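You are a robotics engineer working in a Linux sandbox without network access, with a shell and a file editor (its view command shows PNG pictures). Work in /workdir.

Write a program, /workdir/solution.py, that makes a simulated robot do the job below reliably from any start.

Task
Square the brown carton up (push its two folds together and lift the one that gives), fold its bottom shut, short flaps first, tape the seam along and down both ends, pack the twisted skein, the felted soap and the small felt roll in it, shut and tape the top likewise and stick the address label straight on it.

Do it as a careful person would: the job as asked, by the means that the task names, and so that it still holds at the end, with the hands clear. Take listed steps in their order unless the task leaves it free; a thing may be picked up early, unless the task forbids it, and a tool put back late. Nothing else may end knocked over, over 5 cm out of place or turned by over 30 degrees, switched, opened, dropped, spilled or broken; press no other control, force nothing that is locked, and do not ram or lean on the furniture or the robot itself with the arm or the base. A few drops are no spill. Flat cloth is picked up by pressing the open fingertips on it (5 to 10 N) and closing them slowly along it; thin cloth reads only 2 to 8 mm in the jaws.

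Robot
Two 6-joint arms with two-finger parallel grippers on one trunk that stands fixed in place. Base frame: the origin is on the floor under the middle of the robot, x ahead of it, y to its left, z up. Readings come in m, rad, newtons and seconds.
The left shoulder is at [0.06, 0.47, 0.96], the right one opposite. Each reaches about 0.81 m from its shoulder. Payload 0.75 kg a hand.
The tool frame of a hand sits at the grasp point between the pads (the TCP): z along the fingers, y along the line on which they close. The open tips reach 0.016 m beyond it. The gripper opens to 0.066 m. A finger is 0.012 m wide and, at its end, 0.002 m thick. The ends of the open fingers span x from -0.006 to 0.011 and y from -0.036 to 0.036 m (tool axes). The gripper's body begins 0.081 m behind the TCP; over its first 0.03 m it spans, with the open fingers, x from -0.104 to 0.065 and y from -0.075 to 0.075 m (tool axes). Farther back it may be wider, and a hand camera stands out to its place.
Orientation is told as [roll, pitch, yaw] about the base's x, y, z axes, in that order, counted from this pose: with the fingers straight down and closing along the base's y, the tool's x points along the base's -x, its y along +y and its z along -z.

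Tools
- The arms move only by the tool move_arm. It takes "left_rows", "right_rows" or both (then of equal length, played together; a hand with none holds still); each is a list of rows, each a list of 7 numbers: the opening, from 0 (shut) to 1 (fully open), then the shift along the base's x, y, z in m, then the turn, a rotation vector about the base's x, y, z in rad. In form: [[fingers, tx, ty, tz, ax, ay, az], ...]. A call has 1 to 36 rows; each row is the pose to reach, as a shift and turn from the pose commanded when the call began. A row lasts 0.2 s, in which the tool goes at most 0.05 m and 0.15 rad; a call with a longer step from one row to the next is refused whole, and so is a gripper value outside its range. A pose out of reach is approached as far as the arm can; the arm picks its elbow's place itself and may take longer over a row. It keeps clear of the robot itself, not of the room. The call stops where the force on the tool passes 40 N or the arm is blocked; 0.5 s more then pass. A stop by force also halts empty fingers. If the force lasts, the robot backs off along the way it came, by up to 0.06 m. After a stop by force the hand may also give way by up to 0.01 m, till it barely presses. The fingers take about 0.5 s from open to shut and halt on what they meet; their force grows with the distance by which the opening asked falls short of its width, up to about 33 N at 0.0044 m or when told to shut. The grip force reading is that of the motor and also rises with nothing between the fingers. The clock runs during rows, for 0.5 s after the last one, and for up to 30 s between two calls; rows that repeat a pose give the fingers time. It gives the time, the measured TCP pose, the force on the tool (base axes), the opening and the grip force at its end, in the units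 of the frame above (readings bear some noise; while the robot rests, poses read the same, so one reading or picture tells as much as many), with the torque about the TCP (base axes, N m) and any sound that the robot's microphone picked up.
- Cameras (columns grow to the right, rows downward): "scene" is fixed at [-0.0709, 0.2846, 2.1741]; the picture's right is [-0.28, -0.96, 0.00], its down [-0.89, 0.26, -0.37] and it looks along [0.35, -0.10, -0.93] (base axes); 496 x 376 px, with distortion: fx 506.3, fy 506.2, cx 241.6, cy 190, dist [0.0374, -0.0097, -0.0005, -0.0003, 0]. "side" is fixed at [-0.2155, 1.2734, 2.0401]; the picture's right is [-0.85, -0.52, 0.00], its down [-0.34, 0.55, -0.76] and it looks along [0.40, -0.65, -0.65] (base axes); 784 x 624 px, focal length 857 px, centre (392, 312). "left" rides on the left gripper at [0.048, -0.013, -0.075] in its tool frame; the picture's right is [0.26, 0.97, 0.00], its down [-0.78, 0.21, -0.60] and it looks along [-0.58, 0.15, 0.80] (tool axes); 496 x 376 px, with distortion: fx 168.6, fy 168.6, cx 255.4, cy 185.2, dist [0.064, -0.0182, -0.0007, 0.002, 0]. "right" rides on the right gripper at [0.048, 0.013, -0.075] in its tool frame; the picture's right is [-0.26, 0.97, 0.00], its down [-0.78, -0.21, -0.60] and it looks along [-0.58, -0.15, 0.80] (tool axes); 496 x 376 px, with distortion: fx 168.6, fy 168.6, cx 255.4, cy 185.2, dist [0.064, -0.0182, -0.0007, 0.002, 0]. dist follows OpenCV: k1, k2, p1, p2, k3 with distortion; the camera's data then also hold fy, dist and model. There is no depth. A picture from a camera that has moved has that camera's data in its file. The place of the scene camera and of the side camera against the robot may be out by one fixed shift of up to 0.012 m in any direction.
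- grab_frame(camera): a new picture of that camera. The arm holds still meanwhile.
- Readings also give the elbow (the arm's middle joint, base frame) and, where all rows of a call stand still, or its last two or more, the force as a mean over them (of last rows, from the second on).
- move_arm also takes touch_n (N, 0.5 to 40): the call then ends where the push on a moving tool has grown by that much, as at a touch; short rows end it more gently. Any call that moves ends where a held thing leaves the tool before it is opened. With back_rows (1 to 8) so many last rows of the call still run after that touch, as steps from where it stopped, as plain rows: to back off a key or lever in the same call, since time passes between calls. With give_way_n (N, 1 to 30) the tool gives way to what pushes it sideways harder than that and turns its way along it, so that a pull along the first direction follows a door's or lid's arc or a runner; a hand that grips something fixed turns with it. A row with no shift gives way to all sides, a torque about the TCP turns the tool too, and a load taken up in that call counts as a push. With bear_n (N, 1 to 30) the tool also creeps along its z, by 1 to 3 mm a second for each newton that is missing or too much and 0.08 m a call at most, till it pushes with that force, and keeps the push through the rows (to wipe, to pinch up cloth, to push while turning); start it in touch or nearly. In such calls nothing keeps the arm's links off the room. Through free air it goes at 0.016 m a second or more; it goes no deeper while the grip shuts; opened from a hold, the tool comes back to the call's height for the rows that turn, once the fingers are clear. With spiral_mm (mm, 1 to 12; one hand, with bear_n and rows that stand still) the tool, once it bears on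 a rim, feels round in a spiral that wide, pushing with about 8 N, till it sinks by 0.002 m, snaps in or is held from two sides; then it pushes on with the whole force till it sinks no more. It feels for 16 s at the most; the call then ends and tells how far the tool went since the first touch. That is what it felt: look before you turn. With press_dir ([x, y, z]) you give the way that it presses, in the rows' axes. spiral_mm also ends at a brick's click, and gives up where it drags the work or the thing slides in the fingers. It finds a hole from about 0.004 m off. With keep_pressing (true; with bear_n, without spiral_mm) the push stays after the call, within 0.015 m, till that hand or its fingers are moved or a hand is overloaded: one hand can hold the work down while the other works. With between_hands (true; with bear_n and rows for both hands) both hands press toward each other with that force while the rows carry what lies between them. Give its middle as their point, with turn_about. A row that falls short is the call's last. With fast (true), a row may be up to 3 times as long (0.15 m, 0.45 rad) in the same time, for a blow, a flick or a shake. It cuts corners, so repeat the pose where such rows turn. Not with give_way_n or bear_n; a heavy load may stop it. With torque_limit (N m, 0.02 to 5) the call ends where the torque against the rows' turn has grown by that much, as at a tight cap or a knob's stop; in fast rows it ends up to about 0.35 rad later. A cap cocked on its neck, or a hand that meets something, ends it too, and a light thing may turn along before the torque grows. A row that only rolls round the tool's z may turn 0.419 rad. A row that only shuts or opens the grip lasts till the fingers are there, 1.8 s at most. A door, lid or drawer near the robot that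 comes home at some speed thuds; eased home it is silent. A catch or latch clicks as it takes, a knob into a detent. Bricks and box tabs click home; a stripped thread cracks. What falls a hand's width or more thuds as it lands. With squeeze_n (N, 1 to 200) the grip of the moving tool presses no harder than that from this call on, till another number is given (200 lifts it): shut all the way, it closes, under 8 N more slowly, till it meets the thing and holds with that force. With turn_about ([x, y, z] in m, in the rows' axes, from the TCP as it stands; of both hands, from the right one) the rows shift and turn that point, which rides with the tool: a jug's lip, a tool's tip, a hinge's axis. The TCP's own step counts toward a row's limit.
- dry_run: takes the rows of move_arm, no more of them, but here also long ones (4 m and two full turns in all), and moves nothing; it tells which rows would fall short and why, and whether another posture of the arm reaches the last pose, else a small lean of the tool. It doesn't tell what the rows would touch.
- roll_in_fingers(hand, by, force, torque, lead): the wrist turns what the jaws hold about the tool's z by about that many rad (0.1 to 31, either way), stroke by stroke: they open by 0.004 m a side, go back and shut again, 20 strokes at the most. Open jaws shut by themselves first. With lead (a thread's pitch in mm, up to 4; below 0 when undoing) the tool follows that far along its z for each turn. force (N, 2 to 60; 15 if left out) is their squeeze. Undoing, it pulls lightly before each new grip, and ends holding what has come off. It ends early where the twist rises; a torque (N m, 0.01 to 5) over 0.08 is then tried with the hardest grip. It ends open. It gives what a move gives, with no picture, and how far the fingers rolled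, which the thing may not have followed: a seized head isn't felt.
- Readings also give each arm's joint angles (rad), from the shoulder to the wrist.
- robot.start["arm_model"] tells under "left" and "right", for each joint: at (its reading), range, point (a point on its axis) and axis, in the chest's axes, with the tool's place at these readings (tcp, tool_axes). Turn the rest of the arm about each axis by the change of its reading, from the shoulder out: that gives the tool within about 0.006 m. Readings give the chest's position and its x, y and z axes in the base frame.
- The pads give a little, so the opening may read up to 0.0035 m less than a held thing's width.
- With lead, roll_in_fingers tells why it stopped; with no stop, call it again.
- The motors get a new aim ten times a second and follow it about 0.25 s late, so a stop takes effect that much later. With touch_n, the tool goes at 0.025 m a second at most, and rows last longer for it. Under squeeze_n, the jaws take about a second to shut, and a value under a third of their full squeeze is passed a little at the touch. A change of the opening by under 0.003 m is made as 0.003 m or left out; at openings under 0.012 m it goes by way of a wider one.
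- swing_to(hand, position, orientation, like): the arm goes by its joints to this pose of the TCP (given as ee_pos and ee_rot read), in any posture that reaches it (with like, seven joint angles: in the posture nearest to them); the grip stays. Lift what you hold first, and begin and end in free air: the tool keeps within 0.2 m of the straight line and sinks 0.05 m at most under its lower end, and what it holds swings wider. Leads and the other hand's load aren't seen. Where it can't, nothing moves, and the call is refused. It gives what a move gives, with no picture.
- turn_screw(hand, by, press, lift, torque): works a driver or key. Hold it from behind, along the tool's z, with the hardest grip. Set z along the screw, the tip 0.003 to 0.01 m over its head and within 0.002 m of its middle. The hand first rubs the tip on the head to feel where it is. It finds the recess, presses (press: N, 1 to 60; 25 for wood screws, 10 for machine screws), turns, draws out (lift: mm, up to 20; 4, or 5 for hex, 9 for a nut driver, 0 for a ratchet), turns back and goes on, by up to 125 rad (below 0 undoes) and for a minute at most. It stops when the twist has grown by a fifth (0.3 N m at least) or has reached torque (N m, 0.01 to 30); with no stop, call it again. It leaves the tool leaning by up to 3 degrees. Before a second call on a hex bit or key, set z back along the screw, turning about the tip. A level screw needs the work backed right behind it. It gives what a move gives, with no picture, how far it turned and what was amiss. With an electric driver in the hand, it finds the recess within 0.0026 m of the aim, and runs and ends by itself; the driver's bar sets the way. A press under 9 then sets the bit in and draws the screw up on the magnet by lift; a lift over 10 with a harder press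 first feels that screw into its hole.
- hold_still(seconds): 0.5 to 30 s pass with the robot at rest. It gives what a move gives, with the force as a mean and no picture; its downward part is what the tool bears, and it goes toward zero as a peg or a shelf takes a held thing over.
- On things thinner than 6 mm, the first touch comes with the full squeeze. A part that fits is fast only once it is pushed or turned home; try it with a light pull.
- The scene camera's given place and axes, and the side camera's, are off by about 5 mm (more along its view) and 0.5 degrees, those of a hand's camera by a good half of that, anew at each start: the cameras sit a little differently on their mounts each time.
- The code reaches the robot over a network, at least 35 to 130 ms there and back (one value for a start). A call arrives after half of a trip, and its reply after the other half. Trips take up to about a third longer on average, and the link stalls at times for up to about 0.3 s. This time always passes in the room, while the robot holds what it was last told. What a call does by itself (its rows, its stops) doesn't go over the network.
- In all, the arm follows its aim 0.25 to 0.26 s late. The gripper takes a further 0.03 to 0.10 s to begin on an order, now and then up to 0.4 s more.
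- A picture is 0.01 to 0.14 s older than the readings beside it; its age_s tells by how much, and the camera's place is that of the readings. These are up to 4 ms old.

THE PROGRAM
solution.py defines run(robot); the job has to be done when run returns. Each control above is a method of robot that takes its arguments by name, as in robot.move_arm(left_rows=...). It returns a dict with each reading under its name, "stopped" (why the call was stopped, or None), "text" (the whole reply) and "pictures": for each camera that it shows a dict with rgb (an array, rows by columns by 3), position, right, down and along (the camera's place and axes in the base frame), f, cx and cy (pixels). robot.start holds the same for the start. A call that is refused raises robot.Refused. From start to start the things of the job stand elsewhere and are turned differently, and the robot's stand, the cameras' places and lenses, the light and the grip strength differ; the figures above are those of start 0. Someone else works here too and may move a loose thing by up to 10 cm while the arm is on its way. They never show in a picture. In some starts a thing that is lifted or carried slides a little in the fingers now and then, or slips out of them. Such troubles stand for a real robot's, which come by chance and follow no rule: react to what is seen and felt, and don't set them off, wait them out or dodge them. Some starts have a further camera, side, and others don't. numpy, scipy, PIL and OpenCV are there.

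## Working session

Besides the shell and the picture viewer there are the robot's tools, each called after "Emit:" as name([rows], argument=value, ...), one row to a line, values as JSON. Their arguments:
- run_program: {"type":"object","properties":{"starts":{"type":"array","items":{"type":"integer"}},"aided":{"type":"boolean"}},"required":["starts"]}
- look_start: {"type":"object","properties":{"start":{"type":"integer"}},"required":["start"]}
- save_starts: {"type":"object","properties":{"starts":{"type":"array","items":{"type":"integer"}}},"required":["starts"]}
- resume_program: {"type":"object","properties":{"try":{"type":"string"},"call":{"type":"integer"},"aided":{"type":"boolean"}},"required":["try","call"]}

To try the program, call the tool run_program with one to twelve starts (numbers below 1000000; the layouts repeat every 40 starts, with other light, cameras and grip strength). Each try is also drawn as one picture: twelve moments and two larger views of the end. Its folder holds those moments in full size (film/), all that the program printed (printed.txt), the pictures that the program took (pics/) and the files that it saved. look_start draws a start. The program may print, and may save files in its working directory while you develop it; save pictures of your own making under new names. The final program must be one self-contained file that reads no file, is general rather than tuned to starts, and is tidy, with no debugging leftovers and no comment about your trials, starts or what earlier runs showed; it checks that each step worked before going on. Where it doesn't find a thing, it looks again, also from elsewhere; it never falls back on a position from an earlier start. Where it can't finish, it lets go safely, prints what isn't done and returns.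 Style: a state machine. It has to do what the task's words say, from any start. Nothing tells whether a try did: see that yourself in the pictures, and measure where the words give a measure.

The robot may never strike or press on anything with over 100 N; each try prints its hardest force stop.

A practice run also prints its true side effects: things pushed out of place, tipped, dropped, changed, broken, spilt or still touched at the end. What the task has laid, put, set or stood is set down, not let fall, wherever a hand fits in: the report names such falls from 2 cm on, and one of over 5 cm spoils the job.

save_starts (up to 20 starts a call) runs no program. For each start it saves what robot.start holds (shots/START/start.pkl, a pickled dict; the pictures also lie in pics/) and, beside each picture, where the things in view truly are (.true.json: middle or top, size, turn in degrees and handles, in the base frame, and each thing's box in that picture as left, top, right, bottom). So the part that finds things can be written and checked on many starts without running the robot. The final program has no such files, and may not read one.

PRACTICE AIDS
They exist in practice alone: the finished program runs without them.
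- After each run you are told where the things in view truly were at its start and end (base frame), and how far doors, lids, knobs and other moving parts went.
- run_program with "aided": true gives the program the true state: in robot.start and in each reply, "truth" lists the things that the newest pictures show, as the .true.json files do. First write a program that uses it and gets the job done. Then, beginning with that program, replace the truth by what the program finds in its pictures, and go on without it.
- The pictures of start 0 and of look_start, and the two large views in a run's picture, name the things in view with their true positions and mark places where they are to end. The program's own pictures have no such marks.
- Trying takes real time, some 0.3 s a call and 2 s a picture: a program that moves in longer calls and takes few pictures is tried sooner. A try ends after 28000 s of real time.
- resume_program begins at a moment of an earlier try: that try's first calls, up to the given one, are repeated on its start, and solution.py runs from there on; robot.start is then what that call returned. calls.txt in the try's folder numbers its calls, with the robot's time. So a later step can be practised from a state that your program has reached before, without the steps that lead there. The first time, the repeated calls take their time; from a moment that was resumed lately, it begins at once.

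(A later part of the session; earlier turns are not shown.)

View /workdir/tmp/ew1.png

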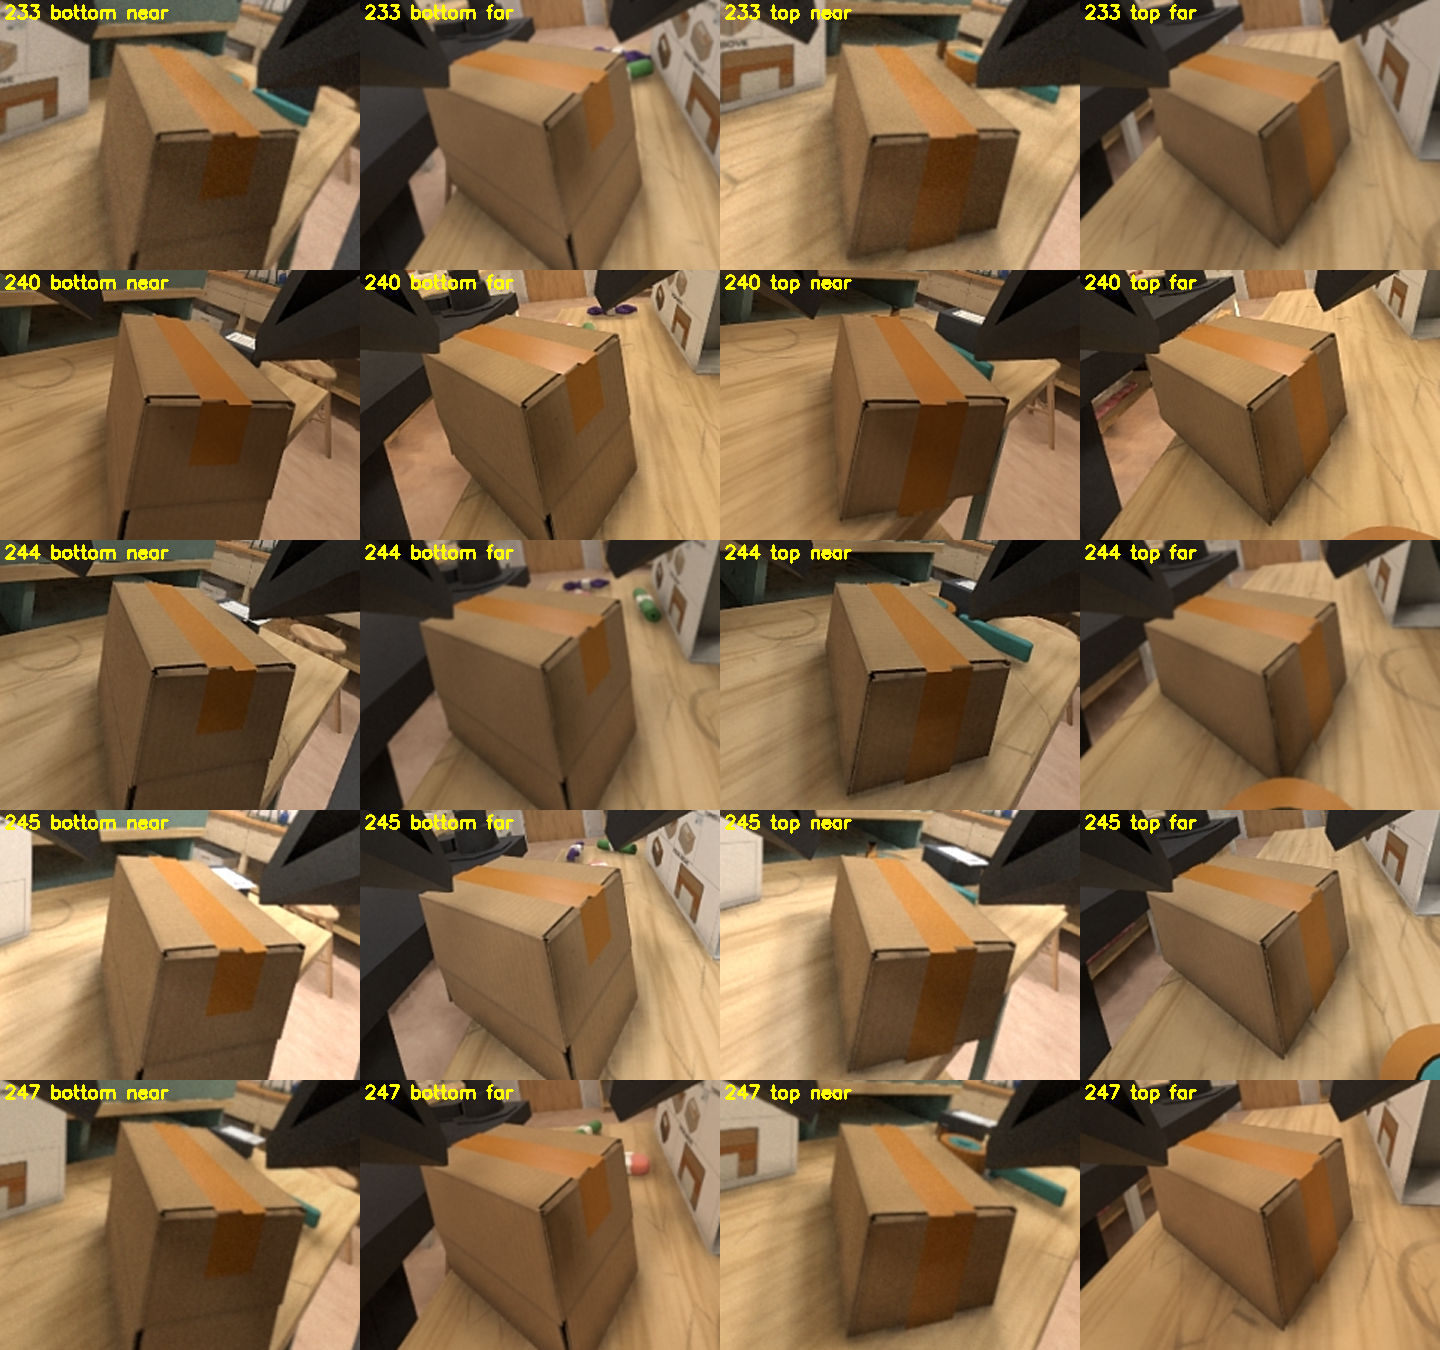

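View /workdir/tmp/ew2.png

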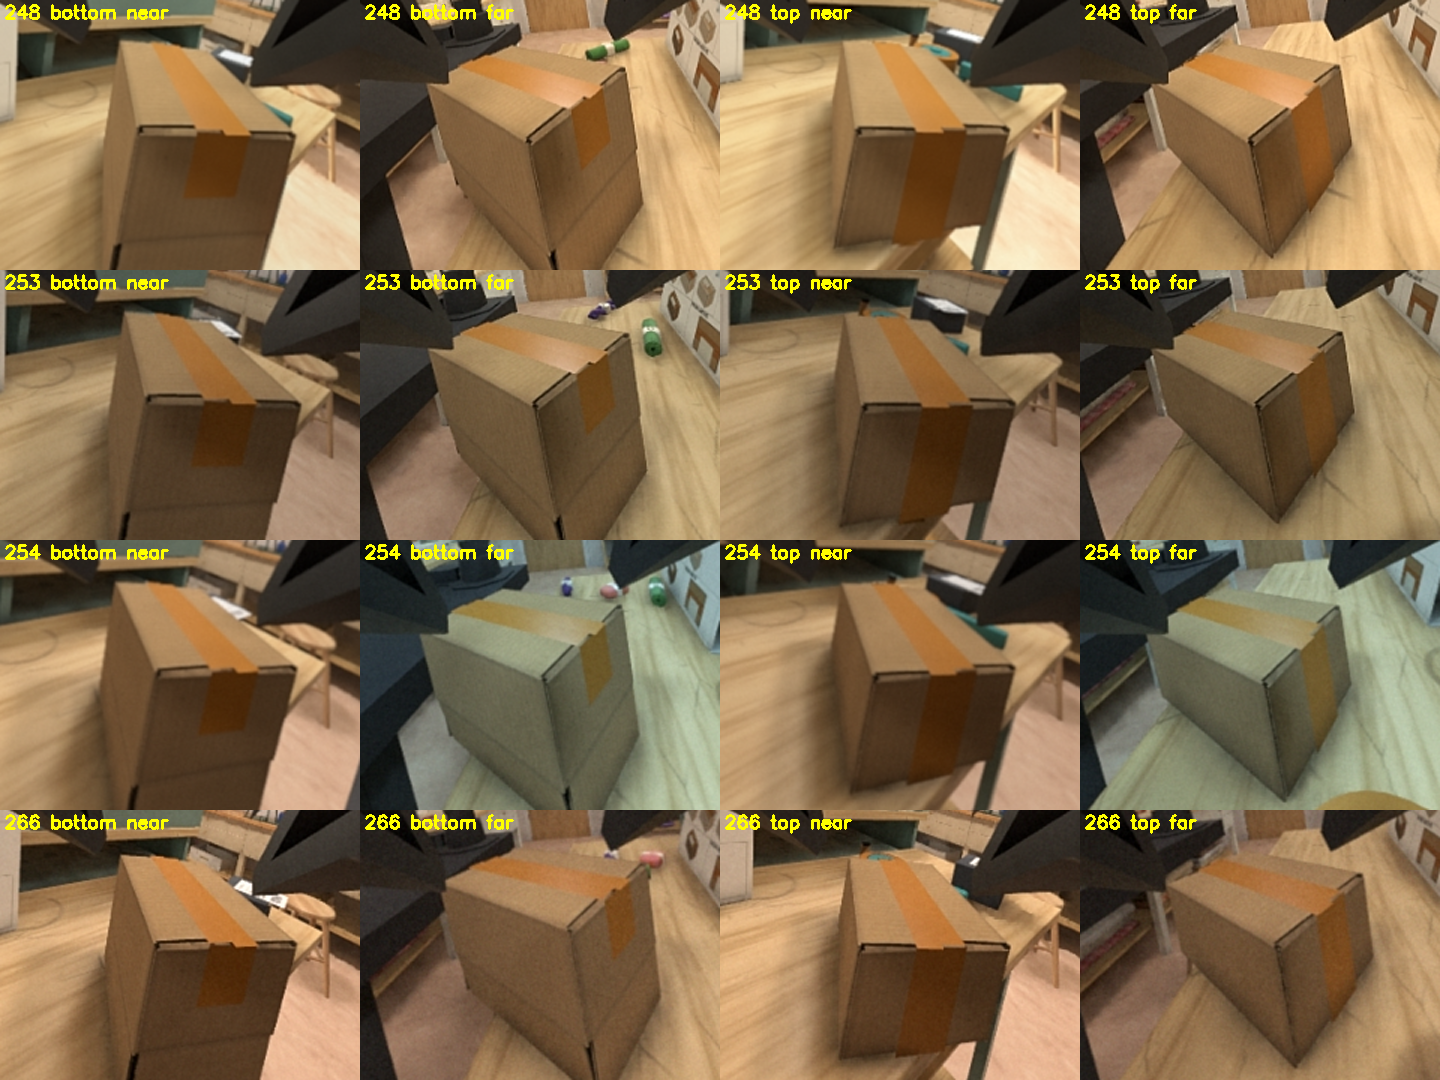

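View /workdir/runs/186_start239/film.png

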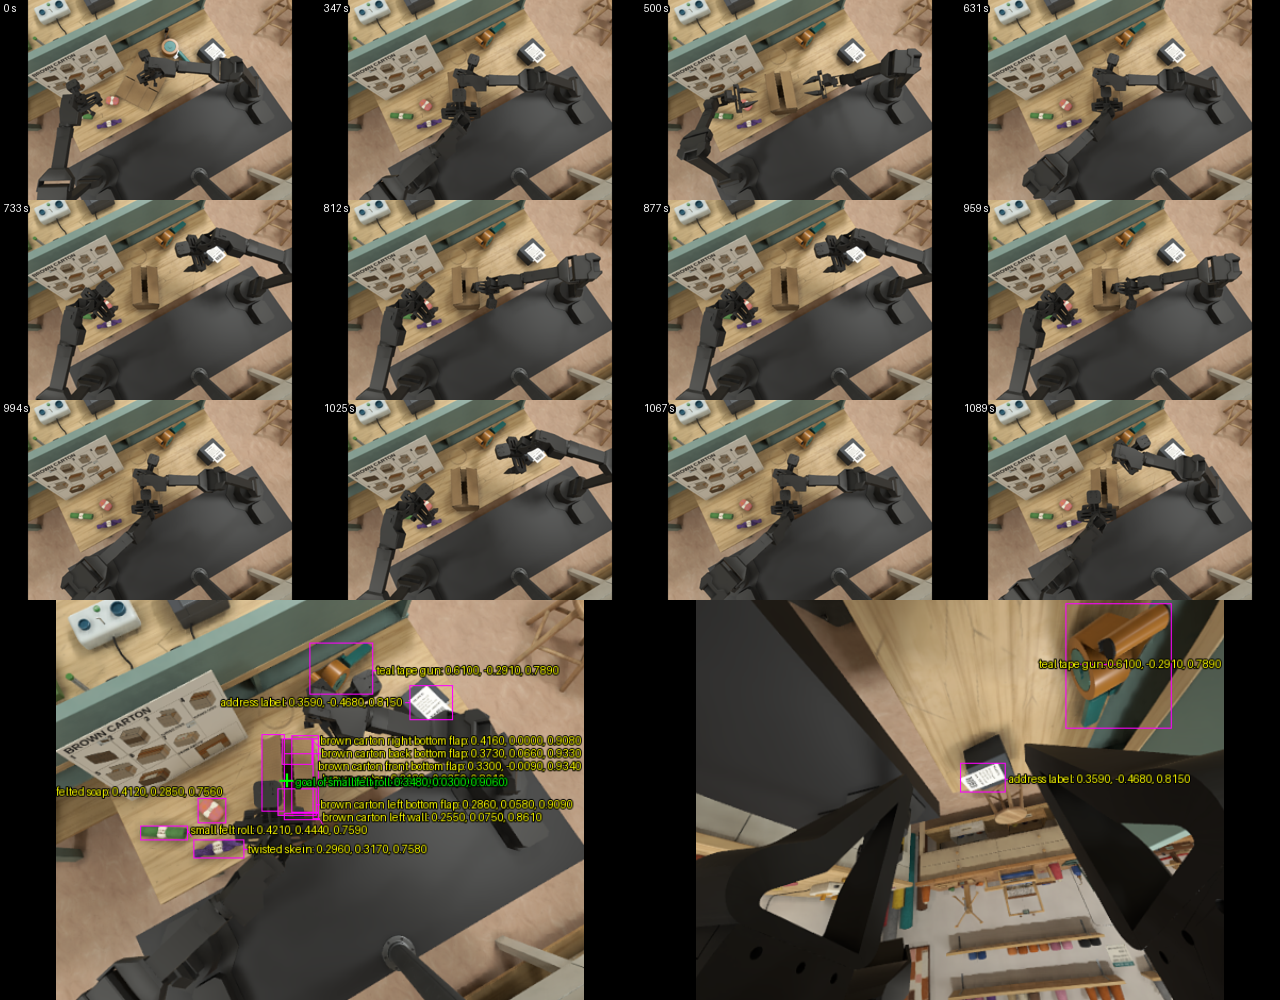

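```bash
cd /workdir; ls runs/186_start239/pics/*.png | sed 's/.*\///;s/.png//' | tr '\n' ' '; echo; grep -n "def " dev/src/c_job.py | tr '\n' ';' | sed 's/    def //g' | cut -c1-6000
```

```text
000_left 000_right 000_scene 000_side 003_left 004_right 006_left 007_right 010_left 011_right 013_left 014_right 017_left 018_right 020_left 021_right 024_left 025_right 027_left 028_right 031_left 032_right 034_left 035_right 036_scene 039_left 040_scene 042_left 055_left 056_right 057_scene 062_left 063_right 064_scene 066_left 067_right 068_scene 090_left 091_right 092_scene 095_left 096_right 097_scene 107_left 108_right 109_scene 112_left 113_right 114_scene 118_left 119_right 120_scene 128_left 129_right 130_scene 142_left 143_right 144_scene 146_left 147_right 148_scene 156_left 157_right 158_scene 166_left 167_right 168_scene 172_left 173_right 174_scene 180_left 181_right 182_scene 184_right 185_scene 187_right 191_right 193_right 196_right 198_right 205_right 206_scene 208_right 209_scene 212_right 213_scene 215_right 216_scene 217_right 218_scene 220_right 221_scene 224_right 225_scene 227_right 228_scene 235_right 236_scene 238_right 239_scene 241_right 242_scene 244_right 245_scene 246_right 247_scene 249_right 250_scene 252_right 253_scene 255_right 256_scene 264_right 265_scene 267_right 268_scene 270_right 271_scene 273_right 274_scene 275_right 276_scene 278_right 279_scene 281_right 282_scene 284_right 285_scene 292_right 293_scene 295_right 296_scene 298_right 299_scene 301_right 302_scene 303_right 304_scene 306_right 307_scene 309_right 310_scene 312_right 313_scene 322_left 323_right 324_scene 329_left 330_right 331_scene 340_left 341_right 342_scene 346_left 347_right 348_scene 353_left 354_right 355_scene 357_right 358_scene 361_right 362_scene 364_right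 365_scene 367_right 368_scene 377_left 378_right 379_scene 383_left 384_right 385_scene 390_left 391_right 392_scene 394_right 395_scene 398_right 399_scene 401_right 402_scene 404_right 405_scene 414_left 415_right 416_scene 420_left 421_right 422_scene 427_left 428_right 429_scene 431_right 432_scene 435_right 436_scene 438_right 439_scene 441_right 442_scene 451_left 452_right 453_scene 457_left 458_right 459_scene 464_left 465_right 466_scene 468_right 469_scene 472_right 473_scene 475_right 476_scene 478_right 479_scene 488_left 489_right 490_scene 494_left 495_right 496_scene 501_left 502_right 503_scene 505_right 506_scene 509_right 510_scene 512_right 513_scene 515_right 516_scene 525_left 526_right 527_scene 531_left 532_right 533_scene 538_left 539_right 540_scene 542_right 543_scene 546_right 547_scene 549_right 550_scene 552_right 553_scene 562_left 563_right 564_scene 568_left 569_right 570_scene 575_left 576_right 577_scene 579_right 580_scene 583_right 584_scene 586_right 587_scene 589_right 590_scene 599_left 600_right 601_scene 605_left 606_right 607_scene 612_left 613_right 614_scene 616_right 617_scene 620_right 621_scene 623_right 624_scene 626_right 627_scene 
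35:def apart(a, b):;40:def harder(stretches, effort):;44:def footprint(name, place):;52:def sprawl(place, fingers=True):;60:def lying(place, opening):;68:__init__(self, robot):;76:step(self, state):;87:next_step(self):;108:to_pack(self):;113:put_back(self, arm):;125:free_hands(self):;145:recover(self):;151:give_up(self):;161:lookout(self, arm, target, bearing=105, rise=42, away=0.27):;166:note(self, name, place):;169:locate(self, name, arm):;182:lies_before(self, arm, name):;190:reach_for(self, arm, name, options, way_for):;202:taken(self, arm, name, home, way):;206:watch(self, *arms, flaps=()):;218:confirm(self):;225:inspect(self):;231:watch_lying(self, wide=0.132, unmoved=0.72):;235:    find(place, angle, span):;252:lies_still(self):;256:inspect_lying(self):;265:survey(self):;289:berth(self, yaw, wish, nearest=0.36, gap=0.045):;296:    cost(y):;303:taping_berth(self):;310:astray(self):;314:packing_y(self):;318:packing_berth(self):;321:crowding(self, place, fingers=True):;326:hindrance(self, name, place):;330:make_room(self):;336:    cost(place):;356:clear(self):;361:    dislike(place):;366:    down(*place):;379:slide(self):;383:    drag(along, toward, tilt):;389:    options(arm, *alongs):;393:    cost(team):;404:square(self):;410:    arc(angle):;413:    both(up, inward=0.0, force=0.0):;417:    lifted(angles, effort=1.0):;426:    over(angle, force):;459:flatten(self):;471:pinch(self, arm, flap, options, onward=lambda p, R, *more: []):;473:    way(along, tilt, roll, *more):;490:withdrawn(p, R):;493:let_go(self, *arms):;497:swing(self, p, R, after, heights, sense=1):;506:expect(self, after):;510:set_down(self, arm, way, after):;515:carry(self, arm, place):;520:stand_up(self):;524:    onward(p, R, yaw):;536:hold(self, arm, along, place):;540:    onward(p, axes, *grasp):;553:push_short(self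, flap, angles, aside, tilt, grip, force):;561:true_up(self):;566:    onward(flap, *grasp):;583:fold_short(self):;585:    push(flap):;612:leave_flap(self, arm, flap):;616:crease_far(self):;621:    press(tilt):;637:fold_near(self):;654:fold_right(self):;659:    push(skew, tilt, roll):;678:fold_left(self):;683:    straddle(angle):;704:to_handle(self, place, tilt, skew, behind=0.0, roll=180):;711:gun_astray(self):;714:hemming(self, *grasp):;718:seat_cost(self, seat):;722:grasp_gun(self, options, yielding=0.0):;726:    home():;740:drag_gun(self):;754:lay_gun(self):;758:    way(tilt, roll):;775:take_gun(self):;785:right_gun(self):;790:    way(x, pitch):;805:seat_gun(self):;815:roller(self):;819:roller_at(self):;823:gun_pose(self, seat, x, z, pitch, forward=0.0, down=0.0):;830:taping(self, seat):;833:seat_under(self, push=0.0):;839:roll_tape(self, stretches, *axes):;849:start_tape(self):;859:end_tape(self):;872:tear_tape(self):;882:step_aside(self):;887:steady(self):;891:    press(roll, skew):;899:tape(self):;916:put_gun(self):;921:check_tape(self):;938:heave(self, after, along, heights, options):;942:    way(arm, spin, slant):;963:shove(self):;968:tip_over(self):;973:set_upright(self):;977:    onward(p, R, yaw):;989:fetch(self):;998:both_sides(self, way_for):;1008:spread(self):;1012:    bend(flap, tilt, roll):;1026:look_inside(self):;1035:grasp(self, name):;1039:    take(turned, tilt):;1055:pick(self):;1066:stow(self):;1082:gather(self):;1086:    bend(flap, tilt, roll):;1100:laying(self, toward, axes):;1106:label_on_top(self):;1112:take_label(self):;1118:    peel(skew, roll, turned):;1143:reach_top(self, points):;1145:    dabs(tilt, roll):;1151:stick_label(self):;1166:press_label(self):;
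```

```bash
cd /workdir; cat dev/src/b_eyes.py
```

```text
# ---------------------------------------------------------------- pictures

CARD = vec(170, 136, 99)
# Lowest and highest hue, saturation and brightness, once the carton has been made to look like CARD.
COLOURS = {"purple": ((240, 0.22, 30), (325, 1, 300)), "pink": ((335, 0.3, 120), (376, 1, 400)),
           "green": ((80, 0.28, 45), (140, 1, 300)), "teal": ((152, 0.34, 55), (200, 1, 300)),
           "white": ((0, 0, 150), (360, 0.17, 600)), "card": ((18, 0.25, 25), (46, 0.85, 260)),
           "orange": ((15, 0.58, 60), (38, 1, 400))}
# Parts of things: colour, height, middle, half sizes, corner radius, and half the width of a paper band round it.
PARTS = {"skein": [("purple", 0.018, (0, 0), (0.075, 0.018), 0.016, 0.018)],
         "roll": [("green", 0.019, (0, 0), (0.065, 0.019), 0.004, 0.018)],
         "soap": [("pink", 0.016, (0, 0), (0.041, 0.027), 0.018, 0.012)],
         "gun": [("teal", 0.054, (0.04, 0.0085), (0.037, 0.037), 0.037, 0), ("teal", 0.029, (-0.093, -0.018), (0.06, 0.012), 0.004, 0)],
         "standing gun": [("orange", 0.075, (0.04, 0), (0.05, 0.026), 0.004, 0), ("teal", 0.027, (-0.09, 0), (0.063, 0.016), 0.004, 0)],
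         "label": [("white", 0.075, (0, 0), (0.057, 0.038), 0, 0)]}


class View:
    """One picture, with the place of its camera."""

    def __init__(self, picture, camera, arm=None, gain=1.0):
        self.rgb, self.camera, self.arm, self.gain = np.ascontiguousarray(picture["rgb"]), camera, arm, gain
        self.given = np.array(picture["position"], float), np.column_stack([picture[k] for k in ("right", "down", "along")])
        self.K = np.array([[picture["f"], 0, picture["cx"]], [0, picture.get("fy", picture["f"]), picture["cy"]], [0, 0, 1]])
        self.dist = np.array(picture.get("dist", np.zeros(5)), float)
        if arm:
            self.raw, self.model = arm.raw, arm.fk(arm.raw[2])[:2]
        smooth = cv2.GaussianBlur(self.rgb.astype(np.float32), (0, 0), 0.8)
        self.log = np.log(smooth + 10)
        bright, dull = smooth.max(axis=2), smooth.min(axis=2)
        grey = ((bright < 115) & (bright - dull < 0.18 * bright + 5)).astype(np.uint8)
        self.robot = cv2.dilate(cv2.morphologyEx(grey, cv2.MORPH_OPEN, np.ones((4, 4))), np.ones((5, 5)))
        self.position, self.axes = self.given
        self.responses = {}

    def place(self, mount):
        """Correct the camera's place for its mount (turn, shift) and for the offsets of the arm that bears it."""
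        position, axes = self.given
        position, axes = position + axes @ mount[3:], axes @ turn(mount[:3])
        if self.arm:
            (p, _, q), (p0, R0) = self.raw, self.model
            p1, R1 = self.arm.pose(q + self.arm.offset)
            position, axes = p + p1 - p0 + R1 @ R0.T @ (position - p), R1 @ R0.T @ axes
        self.position, self.axes = position, axes
        return self

    def project(self, points):
        local = (points - self.position) @ self.axes
        depth = np.maximum(local[..., 2], 1e-6)
        x, y = local[..., 0] / depth, local[..., 1] / depth
        k1, k2, p1, p2, k3 = self.dist
        r2 = np.minimum(x * x + y * y, 4.0)
        scale = 1 + r2 * (k1 + r2 * (k2 + r2 * k3))
        u = (x * scale + 2 * p1 * x * y + p2 * (r2 + 2 * x * x)) * self.K[0, 0] + self.K[0, 2]
        v = (y * scale + 2 * p2 * x * y + p1 * (r2 + 2 * y * y)) * self.K[1, 1] + self.K[1, 2]
        return np.where((r2 < 4.0)[..., None], np.stack([u, v], axis=-1), -1e3)

    def bearings(self, pixels):
        """Directions in the camera's own axes."""
        flat = cv2.undistortPoints(np.asarray(pixels, float).reshape(-1, 1, 2), self.K, self.dist)[:, 0]
        return units(np.column_stack([flat, np.ones(len(flat))]))

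    def on_plane(self, pixels, z):
        rays = self.bearings(pixels) @ self.axes.T
        return self.position + rays * ((z - self.position[2]) / np.minimum(rays[:, 2:], -1e-3))

    @staticmethod
    def at(image, pixels, outside=0):
        column, row = np.rint(pixels[..., 0]).astype(int), np.rint(pixels[..., 1]).astype(int)
        inside = (column > 1) & (row > 1) & (column < image.shape[1] - 2) & (row < image.shape[0] - 2)
        values = image[row * inside, column * inside]
        values[~inside] = outside
        return values

    def clear(self, pixels):
        return self.at(self.robot, pixels, 1) == 0

    def mask(self, colour):
        """Which pixels have this colour; overexposed channels count as brighter, and dark print as part of white paper."""
        raw = cv2.GaussianBlur(self.rgb, (0, 0), 0.6)
        rgb = (raw * self.gain).astype(np.float32)
        brighter = rgb.max(axis=2, keepdims=True) if colour == "white" else 1.25 * rgb
        hsv = cv2.cvtColor(np.where(raw > 247, brighter, rgb), cv2.COLOR_RGB2HSV)
        low, high = COLOURS[colour]
        hsv[..., 0] = (hsv[..., 0] - low[0]) % 360 + low[0]
        mask = ((hsv >= low) & (hsv <= high)).all(axis=2).astype(np.uint8)
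        if colour == "white":
            cv2.drawContours(mask, cv2.findContours(mask, cv2.RETR_EXTERNAL, cv2.CHAIN_APPROX_SIMPLE)[0], -1, 1, -1)
        return mask

    def shows(self, colour, points):
        """1 where points have this colour, -1 where they have another, 0 where they can't be seen."""
        pixels = self.project(points)
        return np.where(self.at(self.mask(colour), pixels) > 0, 1.0, -1.0 * self.clear(pixels))

    def sees(self, points, panels):
        """Which points no panel (corner and two sides) hides."""
        seen = np.ones(len(points), bool)
        away = np.linalg.norm(points - self.position, axis=1)
        for corner, a, b in panels:
            inverse = np.linalg.inv(np.column_stack([a, b, np.cross(a, b)]))
            eye, ray = inverse @ (self.position - corner), (points - self.position) @ inverse.T
            k = -eye[2] / np.where(np.abs(ray[:, 2]) < 1e-9, 1e-9, ray[:, 2])
            hit = eye[:2] + k[:, None] * ray[:, :2]
            seen &= ~((k > 0) & ((1 - k) * away > 0.008) & (np.abs(hit - 0.5) < 0.51).all(axis=1))
        return seen

    def across(self, points, tangents):
        """Pixels of points on edges, and the directions across these edges."""
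        pixels = self.project(points)
        along = units(self.project(points + 0.001 * tangents) - pixels)
        return pixels, along[..., ::-1] * [1, -1]

    def edges(self, shape, window):
        """For the shape's points that show an edge within the window: their numbers and the planes that hold the edges."""
        points, tangents, panels = shape
        pixels, normals = self.across(points, tangents)
        which = np.flatnonzero(self.clear(pixels) & self.sees(points, panels))
        if not len(which):
            return which, np.zeros((0, 3)), 0
        pixels, normals = pixels[which], normals[which]
        width = np.clip(window * self.K[0, 0] / np.linalg.norm(points[which] - self.position, axis=1), 1.2, 9.0)[:, None]
        steps = np.arange(-16, 16.1, 0.5)
        line = (pixels[:, None] + steps[:, None] * normals[:, None]).astype(np.float32)
        profile = cv2.remap(self.log, line[..., 0], line[..., 1], cv2.INTER_LINEAR, borderMode=cv2.BORDER_REPLICATE)
        slope = np.linalg.norm(np.gradient(profile, axis=1), axis=2) * self.clear(line)
        weight = np.minimum(slope, 0.12) * np.exp(-0.5 * (steps / width) ** 2)
        found = weight.max(axis=1) > 0.018
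        off = (weight ** 4 @ steps) / ((weight ** 4).sum(axis=1) + 1e-20)
        spot, along = pixels + off[:, None] * normals, normals[:, ::-1] * [1, -1]
        return which[found], units(np.cross(self.bearings(spot), self.bearings(spot + along)))[found], len(which)

    def gaps(self, points, planes):
        """How far points lie off the planes of their edges, in units of the expected error."""
        local = (points - self.position) @ self.axes
        return (local * planes).sum(axis=1) / (0.0008 + 0.3 * np.linalg.norm(local, axis=1) / self.K[0, 0])

    def response(self, spread):
        """For six directions, how much of an edge lies within so many pixels, over what is usual around."""
        if spread in self.responses:
            return self.responses[spread]
        gx, gy = (cv2.Sobel(self.log, -1, *order, scale=0.125) for order in ((1, 0), (0, 1)))
        slopes = [np.linalg.norm(gx * cos(a) + gy * sin(a), axis=2) for a in range(0, 180, 30)]
        size = 2 * int(spread) + 1
        maps = []
        for k, slope in enumerate(slopes):
            edge = np.clip((slope - slopes[k - 3] - 0.008) / 0.05, 0, 1) * (self.robot == 0)
            edge = cv2.GaussianBlur(cv2.dilate(edge.astype(np.float32), np.ones((size, size))), (0, 0), 0.5 + 0.5 * spread)
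            maps.append((edge - cv2.blur(edge, (8 * size + 9,) * 2)) * (self.robot == 0))
        return self.responses.setdefault(spread, np.stack(maps, axis=-1))

    def match(self, response, points, tangents):
        """The response at points on edges."""
        pixels, normals = self.across(points, tangents)
        bins = np.rint(np.arctan2(normals[..., 1], normals[..., 0]) / math.radians(30)).astype(int) % 6
        return np.take_along_axis(self.at(response, pixels), bins[..., None], axis=-1)[..., 0]


def soften(residuals, scale):
    """Residuals whose squares grow only slowly beyond the scale, so that strays count little."""
    return scale * np.sign(residuals) * np.sqrt(np.log1p((residuals / scale) ** 2))


def outline(lines, panels=()):
    """A shape: points along lines (start, end, number of points), their directions, and the panels that may hide them."""
    points = [a + np.outer((np.arange(n) + 0.5) / n, b - a) for a, b, n in lines]
    return np.vstack(points), np.vstack([np.tile(unit(b - a), (n, 1)) for a, b, n in lines]), list(panels)


def moved(shape, t, R):
    points, tangents, panels = shape
    return points @ R.T + t, tangents @ R.T, [(R @ c + t, R @ a, R @ b) for c, a, b in panels]


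def placed(shape, x, y, yaw):
    return moved(shape, vec(x, y, TABLE), rot(Z, yaw))


def search(shape, views, guess, span, turn_span, step):
    """The places (x, y, yaw) on the table around a guess where a shape meets most edges, the best first."""
    offsets = np.arange(-span, span + 1e-6, step)
    shifts = np.array([(dx, dy, 0) for dx in offsets for dy in offsets])
    yaws = guess[2] + np.arange(-turn_span, turn_span + 1e-6, 400 * step)
    scores = np.zeros((len(yaws), len(shifts)))
    for view in views:
        response = view.response(min(4, int(0.6 * step * view.K[0, 0] / norm(view.position - level(guess)))))
        for k, yaw in enumerate(yaws):
            points, tangents, panels = placed(shape, *guess[:2], yaw)
            seen = np.flatnonzero(view.sees(points, panels))[::2]
            scores[k] += view.match(response, points[seen] + shifts[:, None], tangents[seen]).sum(axis=1)
    peaks = []
    for flat in np.argsort(-scores, axis=None)[:300]:
        k, i = divmod(flat, len(shifts))
        peak = vec(guess[0] + shifts[i, 0], guess[1] + shifts[i, 1], yaws[k])
        if all(norm((peak - other) * vec(1, 1, 0.002)) > 2.5 * step for other in peaks):
            peaks.append(peak)
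    return peaks[:3]


def refine(shape_of, start, spread, views, windows=(0.007, 0.004, 0.003, 0.002), play=0.0):
    """Fit the numbers of a shape to the edges in the views, whose cameras may be out of place by some play.

    Also gives the share of its visible points that lie on an edge.
    """
    y, share = np.zeros(len(start) + 3 * len(views) * bool(play)), 0.0

    def split(y):
        shifts = play * y[len(start):].reshape(-1, 3) if play else np.zeros((len(views), 3))
        return start + y[:len(start)] * spread, shifts

    def gaps(y):
        numbers, shifts = split(y)
        points = shape_of(numbers)[0]
        return np.concatenate([view.gaps(points[which] + shift, planes) for view, shift, (which, planes, _) in zip(views, shifts, found)])

    for window in windows:
        shape = shape_of(split(y)[0])
        found = [view.edges(moved(shape, shift, np.eye(3)), window) for view, shift in zip(views, split(y)[1])]
        y = least_squares(lambda y: np.r_[soften(gaps(y), 1.5), 2 * y], y, max_nfev=5).x
        share = (np.abs(gaps(y)) < 1.5).sum() / (sum(f[2] for f in found) + 20)
    return split(y)[0], share


def stencil(part, yaw, cell, size):
    """Weights on a grid: 1 on the turned part, -1 in a margin round it."""
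    _, _, middle, half, radius, band = part
    steps = cell * np.arange(-size, size + 1)
    local = np.abs(np.stack(np.meshgrid(steps, steps, indexing="ij"), axis=-1) @ rot(Z, yaw)[:2, :2] - middle)
    out = local - half + radius
    gap = np.linalg.norm(np.maximum(out, 0), axis=2) + np.minimum(out.max(axis=2), 0) - radius
    weight = np.interp(gap, [-0.004, 0.004, 0.009, 0.013], [1, -1, -1, 0])
    return (weight * (local[..., 0] >= band)).astype(np.float32)


def period(name):
    """The turn after which a thing looks the same again."""
    return 360 if name.endswith("gun") else 180


def spot(name, views, guess, span, base=TABLE):
    """The place (x, y, yaw) of a thing within a span of a guess, by its colours; and how well it shows."""
    parts = PARTS[name]
    radius = max(norm(np.abs(part[2]) + part[3]) for part in parts) + 0.013
    place, yaws = vec(*guess[:2], 0), np.arange(-0.5, 0.5, 7.5 / period(name)) * period(name)
    for cell, span in ((0.005, span), (0.002, 0.016)):
        size, reach = round(radius / cell), round(span / cell)
        steps = cell * np.arange(-size - reach, size + reach + 1)
        grid = np.stack(np.meshgrid(place[0] + steps, place[1] + steps, [base], indexing="ij"), axis=-1)[:, :, 0]
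        scores, whole = 0.0, 0.0
        for part in parts:
            shown = np.array([view.shows(part[0], grid + part[1] * Z) for view in views])
            seen = np.abs(shown).sum(axis=0)
            evidence = ((shown.sum(axis=0) + seen) / (2 * seen + 1e-6) - 0.3 * (seen > 0)).astype(np.float32)
            stencils = [stencil(part, place[2] + yaw, cell, size) for yaw in yaws]
            scores = scores + np.array([cv2.matchTemplate(evidence, s, cv2.TM_CCORR) for s in stencils])
            whole += (stencils[0] * ((stencils[0] > 0) - 0.3)).sum()
        weight = np.maximum(0.0, scores - scores.max() + (1e-6 if cell > 0.002 else 0.04) * whole)
        shifts = steps[size:-size]
        place += [np.sum(weight * axis) / weight.sum() for axis in (shifts[:, None], shifts, yaws[:, None, None])]
        yaws = np.arange(-15, 15.1, 1.5)
    return place, scores.max() / whole


def label_offset(view, place):
    """How far the label on its dispenser lies off this place as one near view has it, and how well it shows."""
    _, height, _, half, *_ = PARTS["label"][0]
    corners = [vec(a * half[0], b * half[1], height) for a, b in ((1, 1), (1, -1), (-1, -1), (-1, 1))]
    shape = outline([(corners[k - 1], corners[k], 20) for k in range(4)])
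    view.robot[:] = 0
    view.log[:] = cv2.GaussianBlur(0.4 * view.mask("white"), (0, 0), 1.2)[..., None]
    off, share = refine(lambda x: moved(shape, level(place) + x[:3], rot(Z, place[2] + x[3])), np.zeros(4), (0.03, 0.03, 0.03, 8),
< truncated lines 274-315 >
...rs[3:] = self.numbers[3:]
        return twin

    @property
    def middle(self):
        return level(self.numbers, TABLE + self.lift)

    @property
    def top(self):
        return self.middle + 0.053 * Z

    @property
    def yaw(self):
        return self.numbers[2]

    @property
    def flaps(self):
        return self.numbers[4:]

    @staticmethod
    def creases(shear):
        """For each flap: the middle of its crease, half the crease's run, and the direction into the carton."""
        end, across = (LONG / 2 + 0.002) * X, (SHORT / 2 + 0.002) * heading(90 + shear)
        return [(k * middle + (HIGH / 2 - lower) * Z, k * run, k * inward) for k in (1, -1)
                for middle, run, inward, lower in ((end, across, -heading(shear), 0.004), (across, end, -Y, 0.0))]

    def crease(self, flap):
        """The middle of a crease, its direction, the direction into the carton and that of the flap when it stands."""
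        axes, (middle, run, inward) = rot(Z, self.yaw) @ self.attitude, self.creases(self.numbers[3])[flap]
        return self.middle + axes @ middle, axes @ unit(run), axes @ inward, axes @ Z

    def on_flap(self, flap, angle, radius, off=0.0):
        """A point so far from the crease and so far off the outer face."""
        middle, _, inward, up = self.crease(flap)
        return middle + (radius * sin(angle) - off * cos(angle)) * inward + (radius * cos(angle) + off * sin(angle)) * up

    def pinched(self, flap, angle, along, tilt, roll, radius=0.05):
        """The pose of a hand with a flap between its fingers; they lean by tilt in its plane."""
        _, run, inward, up = self.crease(flap)
        axes = np.column_stack([run, np.cross(up, run), up]) @ lean(0, tilt, roll)
        return self.on_flap(flap, angle, radius) + along * run, rot(np.cross(up, inward), angle) @ axes

    def shape(self, numbers, flaps=FLAPS, walls=True):
        """The edges of these flaps and of the walls."""
        lines, panels, creases = [], [], self.creases(numbers[3])
        for flap, (middle, run, inward) in enumerate(creases):
            angle, n = numbers[4 + flap], round(norm(run) / 0.008)
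            out, half, foot = FLAP * (sin(angle) * inward + cos(angle) * Z), run - BOARD * unit(run), level(middle, -self.foot)
            panels += [(middle - half, 2 * half, out), (foot - run, 2 * run, middle - foot)]
            if flap in flaps:
                lines += [(middle + out - half, middle + out + half, n)]
                lines += [(middle + k * half + 0.15 * out, middle + k * half + out, 5) for k in (1, -1)]
            if walls:
                corner = foot + run * (-1) ** flap - 0.0012 * (inward + creases[(flap + 1) % 4][2])
                lines += [(foot - run - 0.0017 * inward, foot + run - 0.0017 * inward, n), (middle - half, middle + half, n // 2 + 2),
                          (corner, level(corner, HIGH / 2), round((self.foot + HIGH / 2) / 0.013))]
        lift = self.lift * (cos(numbers[3]) if self.pose == "lying" else 1.0)
        return placed(moved(outline(lines, panels), lift * Z, self.attitude), *numbers[:3])

    def looks(self, numbers):
        """What gives its shape near these numbers: shut, it shows no flaps, for tape may hide the seam."""
        return functools.partial(self.shape, flaps=FLAPS if min(numbers[5], numbers[7]) < 75 else ())

    def blocks(self):
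        return [(c + (a + b) / 2, np.column_stack([unit(a), unit(b), unit(np.cross(a, b))]), vec(norm(a), norm(b), BOARD) / 2)
                for c, a, b in self.shape(self.numbers)[2]]

    def flap_angle(self, numbers, flap, views):
        """The angle at which a flap meets most of the edges that the rest of the carton does not account for."""
        points, tangents, panels = self.shape(numbers, set(FLAPS) - {flap})
        angles = np.arange(-90, 91, 4.0) if flap % 2 else np.arange(-28, 121, 4.0)
        shapes = [self.shape(np.where(np.arange(8) == 4 + flap, angle, numbers), [flap], False) for angle in angles]
        scores = np.zeros(len(angles))
        for view in views:
            away = norm(view.position - self.crease(flap)[0])
            spread, weight = int(np.clip(0.0035 * view.K[0, 0] / away, 1, 4)), np.interp(away, [0.12, 0.22, 1], [0.15, 1, 2])
            dashes = view.project(points[:, None] + tangents[:, None] * vec([-0.012], [0.012]))[view.sees(points, panels)]
            fresh = cv2.polylines(1 - view.robot, np.rint(dashes[dashes.min(axis=(1, 2)) > -900]).astype(np.int32), False, 0, 2 * spread + 2)
            foreign = (1 - view.robot) * (1 - view.mask("card"))
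            for k, (edge, along, hiding) in enumerate(shapes):
                gain = (view.match(view.response(spread), edge, along) - 0.25) * view.at(fresh, view.project(edge)) * view.sees(edge, hiding)
                face = (edge + edge.mean(axis=0)) / 2
                loss = view.at(foreign, view.project(face))[view.sees(face, hiding)].sum()
                scores[k] += weight * (gain[:-10].sum() + gain[-10:].sum() / 2 - 0.25 * loss)
        if flap % 2 and numbers[8 - flap] > 75:
            scores[-1] = max(0.0, scores[-1])
        return angles[np.argmax(scores - np.minimum(0.04 * np.abs(angles - numbers[4 + flap]), 1.5))]

    def fit(self, views, span, flaps=()):
        """Its numbers within a span of its place, with the angles of these flaps sought anew; and how well they show."""
        fits, body = [], moved(self.looks(self.numbers)(np.r_[0, 0, 0, self.numbers[3:]]), -TABLE * Z, np.eye(3))
        shears = self.numbers[3] + (vec(0, -14, 14) if span and self.pose == "bottom up" and min(self.flaps) < 45 else vec(0))
        for peak in search(body, views, self.numbers[:3], span, 8 + 220 * span, 0.006 if span < 0.05 else 0.012) if span else [self.numbers[:3]]:
            numbers = max((refine(self.looks(self.numbers), np.r_[peak, shear, self.flaps], (0.02, 0.02, 8, 15) + (1,) * 4, views, (0.012, 0.008))
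                           for shear in shears), key=lambda fit: fit[1])[0]
            if flaps and (Carton(self.pose, *numbers[:3]).tape_shown(views)[:7] > 0.3).sum() >= 4:
                numbers[4:] = 90
            else:
                for flap in flaps:
                    numbers[4 + flap] = self.flap_angle(numbers, flap, views)
            fits.append(refine(self.looks(numbers), numbers, (0.02, 0.02, 8, 10) + (8,) * 4, views, (0.008, 0.005, 0.003, 0.002), 0.0025))
        return max(fits, key=lambda fit: fit[1])

    def tape_shown(self, views):
        """Along the seam, then on the end walls: how much more orange the middle is than the card beside it."""
        end, axes = LONG / 2 + 0.004, rot(Z, self.yaw)
        spots = [(vec(x, 0, 0), Z) for x in np.linspace(-0.09, 0.09, 7)] + [(vec(k * end, 0, -z), k * X) for k in (1, -1) for z in (0.016, 0.03)]

        def contrast(view, point, normal):
            pixels = view.project(self.top + (point + np.outer((-0.008, 0, 0.008, -0.055, -0.045, 0.045, 0.055), Y)) @ axes.T)
            clear, orange = view.clear(pixels), view.at(view.log, pixels) @ vec(1, 0, -1)
            if unit(view.position - self.top - axes @ point) @ axes @ normal < (0.15 if view.arm else 0.35) or not (clear[1] and clear[3:].any()):
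                return -math.inf
            return np.median(orange[:3]) - np.median(orange[3:][clear[3:]])

        return np.array([max(contrast(view, *place) for view in views) for place in spots])


def find_carton(cartons, views, flaps, widest):
    """Of the poses that the carton may be in, the one that shows best: its numbers, how well they show, and that pose."""
    fits = []
    for span in (0.0, 0.03, widest):
        fits = [max(fits + [(*carton.fit(views, span, flaps), carton) for carton in cartons], key=lambda fit: fit[1])]
        if fits[0][1] > 0.8:
            break
    return fits[0]


HANDLE, ROLLER, HUB = vec(-0.05, -0.018, 0), vec(0.1415, -0.0505, 0), vec(0.04, 0.0085, 0)


def gun_seat(tilt, twist=0.0, roll=0.0, *slid):
    """The tape gun's origin and axes in the frame of the tool that holds it."""
    axes = rot(Z, twist) @ lean(0, tilt, 180).T @ rot(X, roll)
    return -axes @ (HANDLE + (slid or NONE)), axes


def find_held_gun(view, p, R):
    """The tape gun's seat in the tool at p, R, and how well it shows."""
    def rim(radius, z, angles=range(0, 360, 8)):
        return [(HUB + z * Z + radius * heading(a - 4), HUB + z * Z + radius * heading(a + 4), 1) for a in angles]

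    def seated(numbers):
        return moved(moved(shape, *gun_seat(*numbers)), p, R)

    shape = outline(rim(0.0364, 0.0235) + rim(0.053, 0.0235) + rim(0.053, -0.0238, range(140, 200, 6))
                    + [(vec(-0.144, y, 0.0136), vec(-0.022, y, 0.0136), 20) for y in (-0.0288, -0.0088)]
                    + [(vec(x, -0.025, 0.0136), vec(x, -0.013, 0.0136), 6) for x in (-0.1496, -0.0185)])
    view.robot[:] = 0
    guesses = [(tilt, twist, 0, slid, 0, 0) for tilt in range(10, 61, 3) for twist in range(-15, 16, 3) for slid in (-0.006, 0.002, 0.01)]
    points, tangents, _ = map(np.array, zip(*map(seated, guesses)))
    best = None, -1.0
    for k in np.argsort(-view.match(view.response(3), points, tangents).sum(axis=1))[:40]:
        fit = refine(seated, guesses[k], (8, 5, 2, 0.01, 0.003, 0.005), [view], (0.008, 0.005, 0.003, 0.002, 0.0015))
        best = max(best, fit, key=lambda fit: fit[1])
        if best[1] > 0.785:
            break
    return gun_seat(*best[0]), best[1]


def matches(views):
    """Pairs of bearings to the same features: numbers of the two views and the bearing in each."""
    sift, matcher, features, rows = cv2.SIFT_create(nfeatures=1200, contrastThreshold=0.02), cv2.BFMatcher(), [], []
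    for view in views:
        grey = cv2.resize(cv2.cvtColor(view.rgb, cv2.COLOR_RGB2GRAY), None, fx=2, fy=2, interpolation=cv2.INTER_CUBIC)
        spots, codes = sift.detectAndCompute(grey, cv2.resize(1 - view.robot, None, fx=2, fy=2))
        features.append((view.bearings(np.array([s.pt for s in spots]) / 2 - 0.25), codes) if len(spots) > 10 else None)
    for i, j in itertools.combinations(range(len(views)), 2):
        if features[i] is None or features[j] is None:
            continue
        pairs = [a for a, b in matcher.knnMatch(features[i][1], features[j][1], k=2) if a.distance < 0.7 * b.distance]
        a, b = features[i][0][[m.queryIdx for m in pairs]], features[j][0][[m.trainIdx for m in pairs]]
        good = np.abs(np.cross(a @ views[i].axes.T, b @ views[j].axes.T) @ unit(views[j].position - views[i].position)) < 0.12
        if good.sum() >= 8:
            rows += [(i, j, *x, *y) for x, y in zip(a[good], b[good])][::1 + good.sum() // 50]
    return np.array(rows)


class Eyes:
    """Takes pictures and works out where the cameras and the hands truly are."""

    def __init__(self, hands):
        self.hands = hands
        self.mounts = {camera: np.zeros(6) for camera in ("left", "right", "scene")}
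        self.gains = dict.fromkeys(self.mounts, 1.0)

    def look(self, arm=None):
        camera = arm.name if arm else "scene"
        picture = self.hands.robot.grab_frame(camera=camera)["pictures"][camera]
        return View(picture, camera, arm, self.gains[camera]).place(self.mounts[camera])

    def look_all(self):
        return [self.look(self.hands.L), self.look(self.hands.R), self.look()]

    def calibrate(self, views):
        """Fit joint offsets, camera mounts and the flat carton's place to features and edges; gives that place."""
        arms, pairs, flat = (self.hands.L, self.hands.R), matches(views), flat_carton()
        first, second = pairs[:, 0].astype(int), pairs[:, 1].astype(int)
        per_arm = [0.02] * 3 + [0.07] * 3 + [0.004] * 3 + [0.005] * 3 + [0.003] * 3
        spread = np.array(per_arm * 2 + [0.01] * 3 + [0.012] * 3 + [0.05, 0.05, 10])
        base = np.zeros(len(spread))

        def apply(y):
            x = base + y * spread
            for arm, part in zip(arms, (x[:15], x[15:30])):
                arm.offset, arm.shift, self.mounts[arm.name] = part[:6], part[6:9], part[9:]
            self.mounts["scene"] = x[30:36]
            for view in views:
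                view.place(self.mounts[view.camera])
            return x[36:]

        def residuals(y, scale, found=None):
            points = placed(flat, *apply(y))[0]
            places, axes = np.array([v.position for v in views]), np.array([v.axes for v in views])
            a, b = np.einsum("nij,nj->ni", axes[first], pairs[:, 2:5]), np.einsum("nij,nj->ni", axes[second], pairs[:, 5:])
            na, nb = np.cross(places[second] - places[first], a), np.cross(places[second] - places[first], b)
            parts = [soften((na * b).sum(axis=1) / np.sqrt((na ** 2 + nb ** 2).sum(axis=1)) / 0.003, scale), 2 * y]
            if found:
                gaps = [v.gaps(points[which], planes) for v, (which, planes, _) in zip(views, found)]
                return np.concatenate(parts + [soften(np.concatenate(gaps), scale)])
            drift = [np.mean([v.position - v.given[0] for v in views if v.arm is arm], axis=0) / 0.002 for arm in arms]
            return np.concatenate(parts + drift)

        y = np.zeros(len(spread))
        for scale in (10, 3, 1.5):
            y = least_squares(residuals, y, args=(scale,), max_nfev=8).x
        apply(y)
        base[36:], share = find_flat(views, (0.44, 0.12, -90), 0.24, 48)
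        for window in (0.01, 0.006, 0.003, 0.002):
            shape = placed(flat, *apply(y))
            found = [view.edges(shape, window * (1.5 if view.arm is None else 1)) for view in views]
            y = least_squares(residuals, y, args=(1.5, found), max_nfev=5).x
        place = apply(y)
        for arm in arms:
            arm.correct()
            arm.adopt()
        self.balance(views, place)
        return place, share

    def balance(self, views, place):
        """Even out each camera's brightness and colour cast on the flat carton."""
        face = outline([(vec(-0.1, y, 0.008), vec(0.24, y, 0.008), 16) for y in (-0.09, -0.03, 0.03, 0.09)])
        points, seen = placed(face, *place)[0], {camera: [np.zeros((0, 3))] for camera in self.gains}
        for view in views:
            pixels = view.project(points)
            seen[view.camera].append(view.at(view.rgb, pixels)[view.clear(pixels)])
        for camera, colours in seen.items():
            if sum(map(len, colours)) > 10:
                self.gains[camera] = CARD / np.median(np.vstack(colours), axis=0)
        for view in views:
            view.gain = self.gains[view.camera]


def table_front(views, nearest):
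    """The x of the table's front edge, which runs before the nearest thing on it."""
    xs = np.arange(0.16, max(0.18, nearest - 0.03), 0.003)
    points = np.array([[(x, y, TABLE) for y in np.arange(-0.4, 0.5, 0.015)] for x in xs])
    return xs[np.argmax(sum(view.match(view.response(1), points, Y).sum(axis=1) for view in views))]
```

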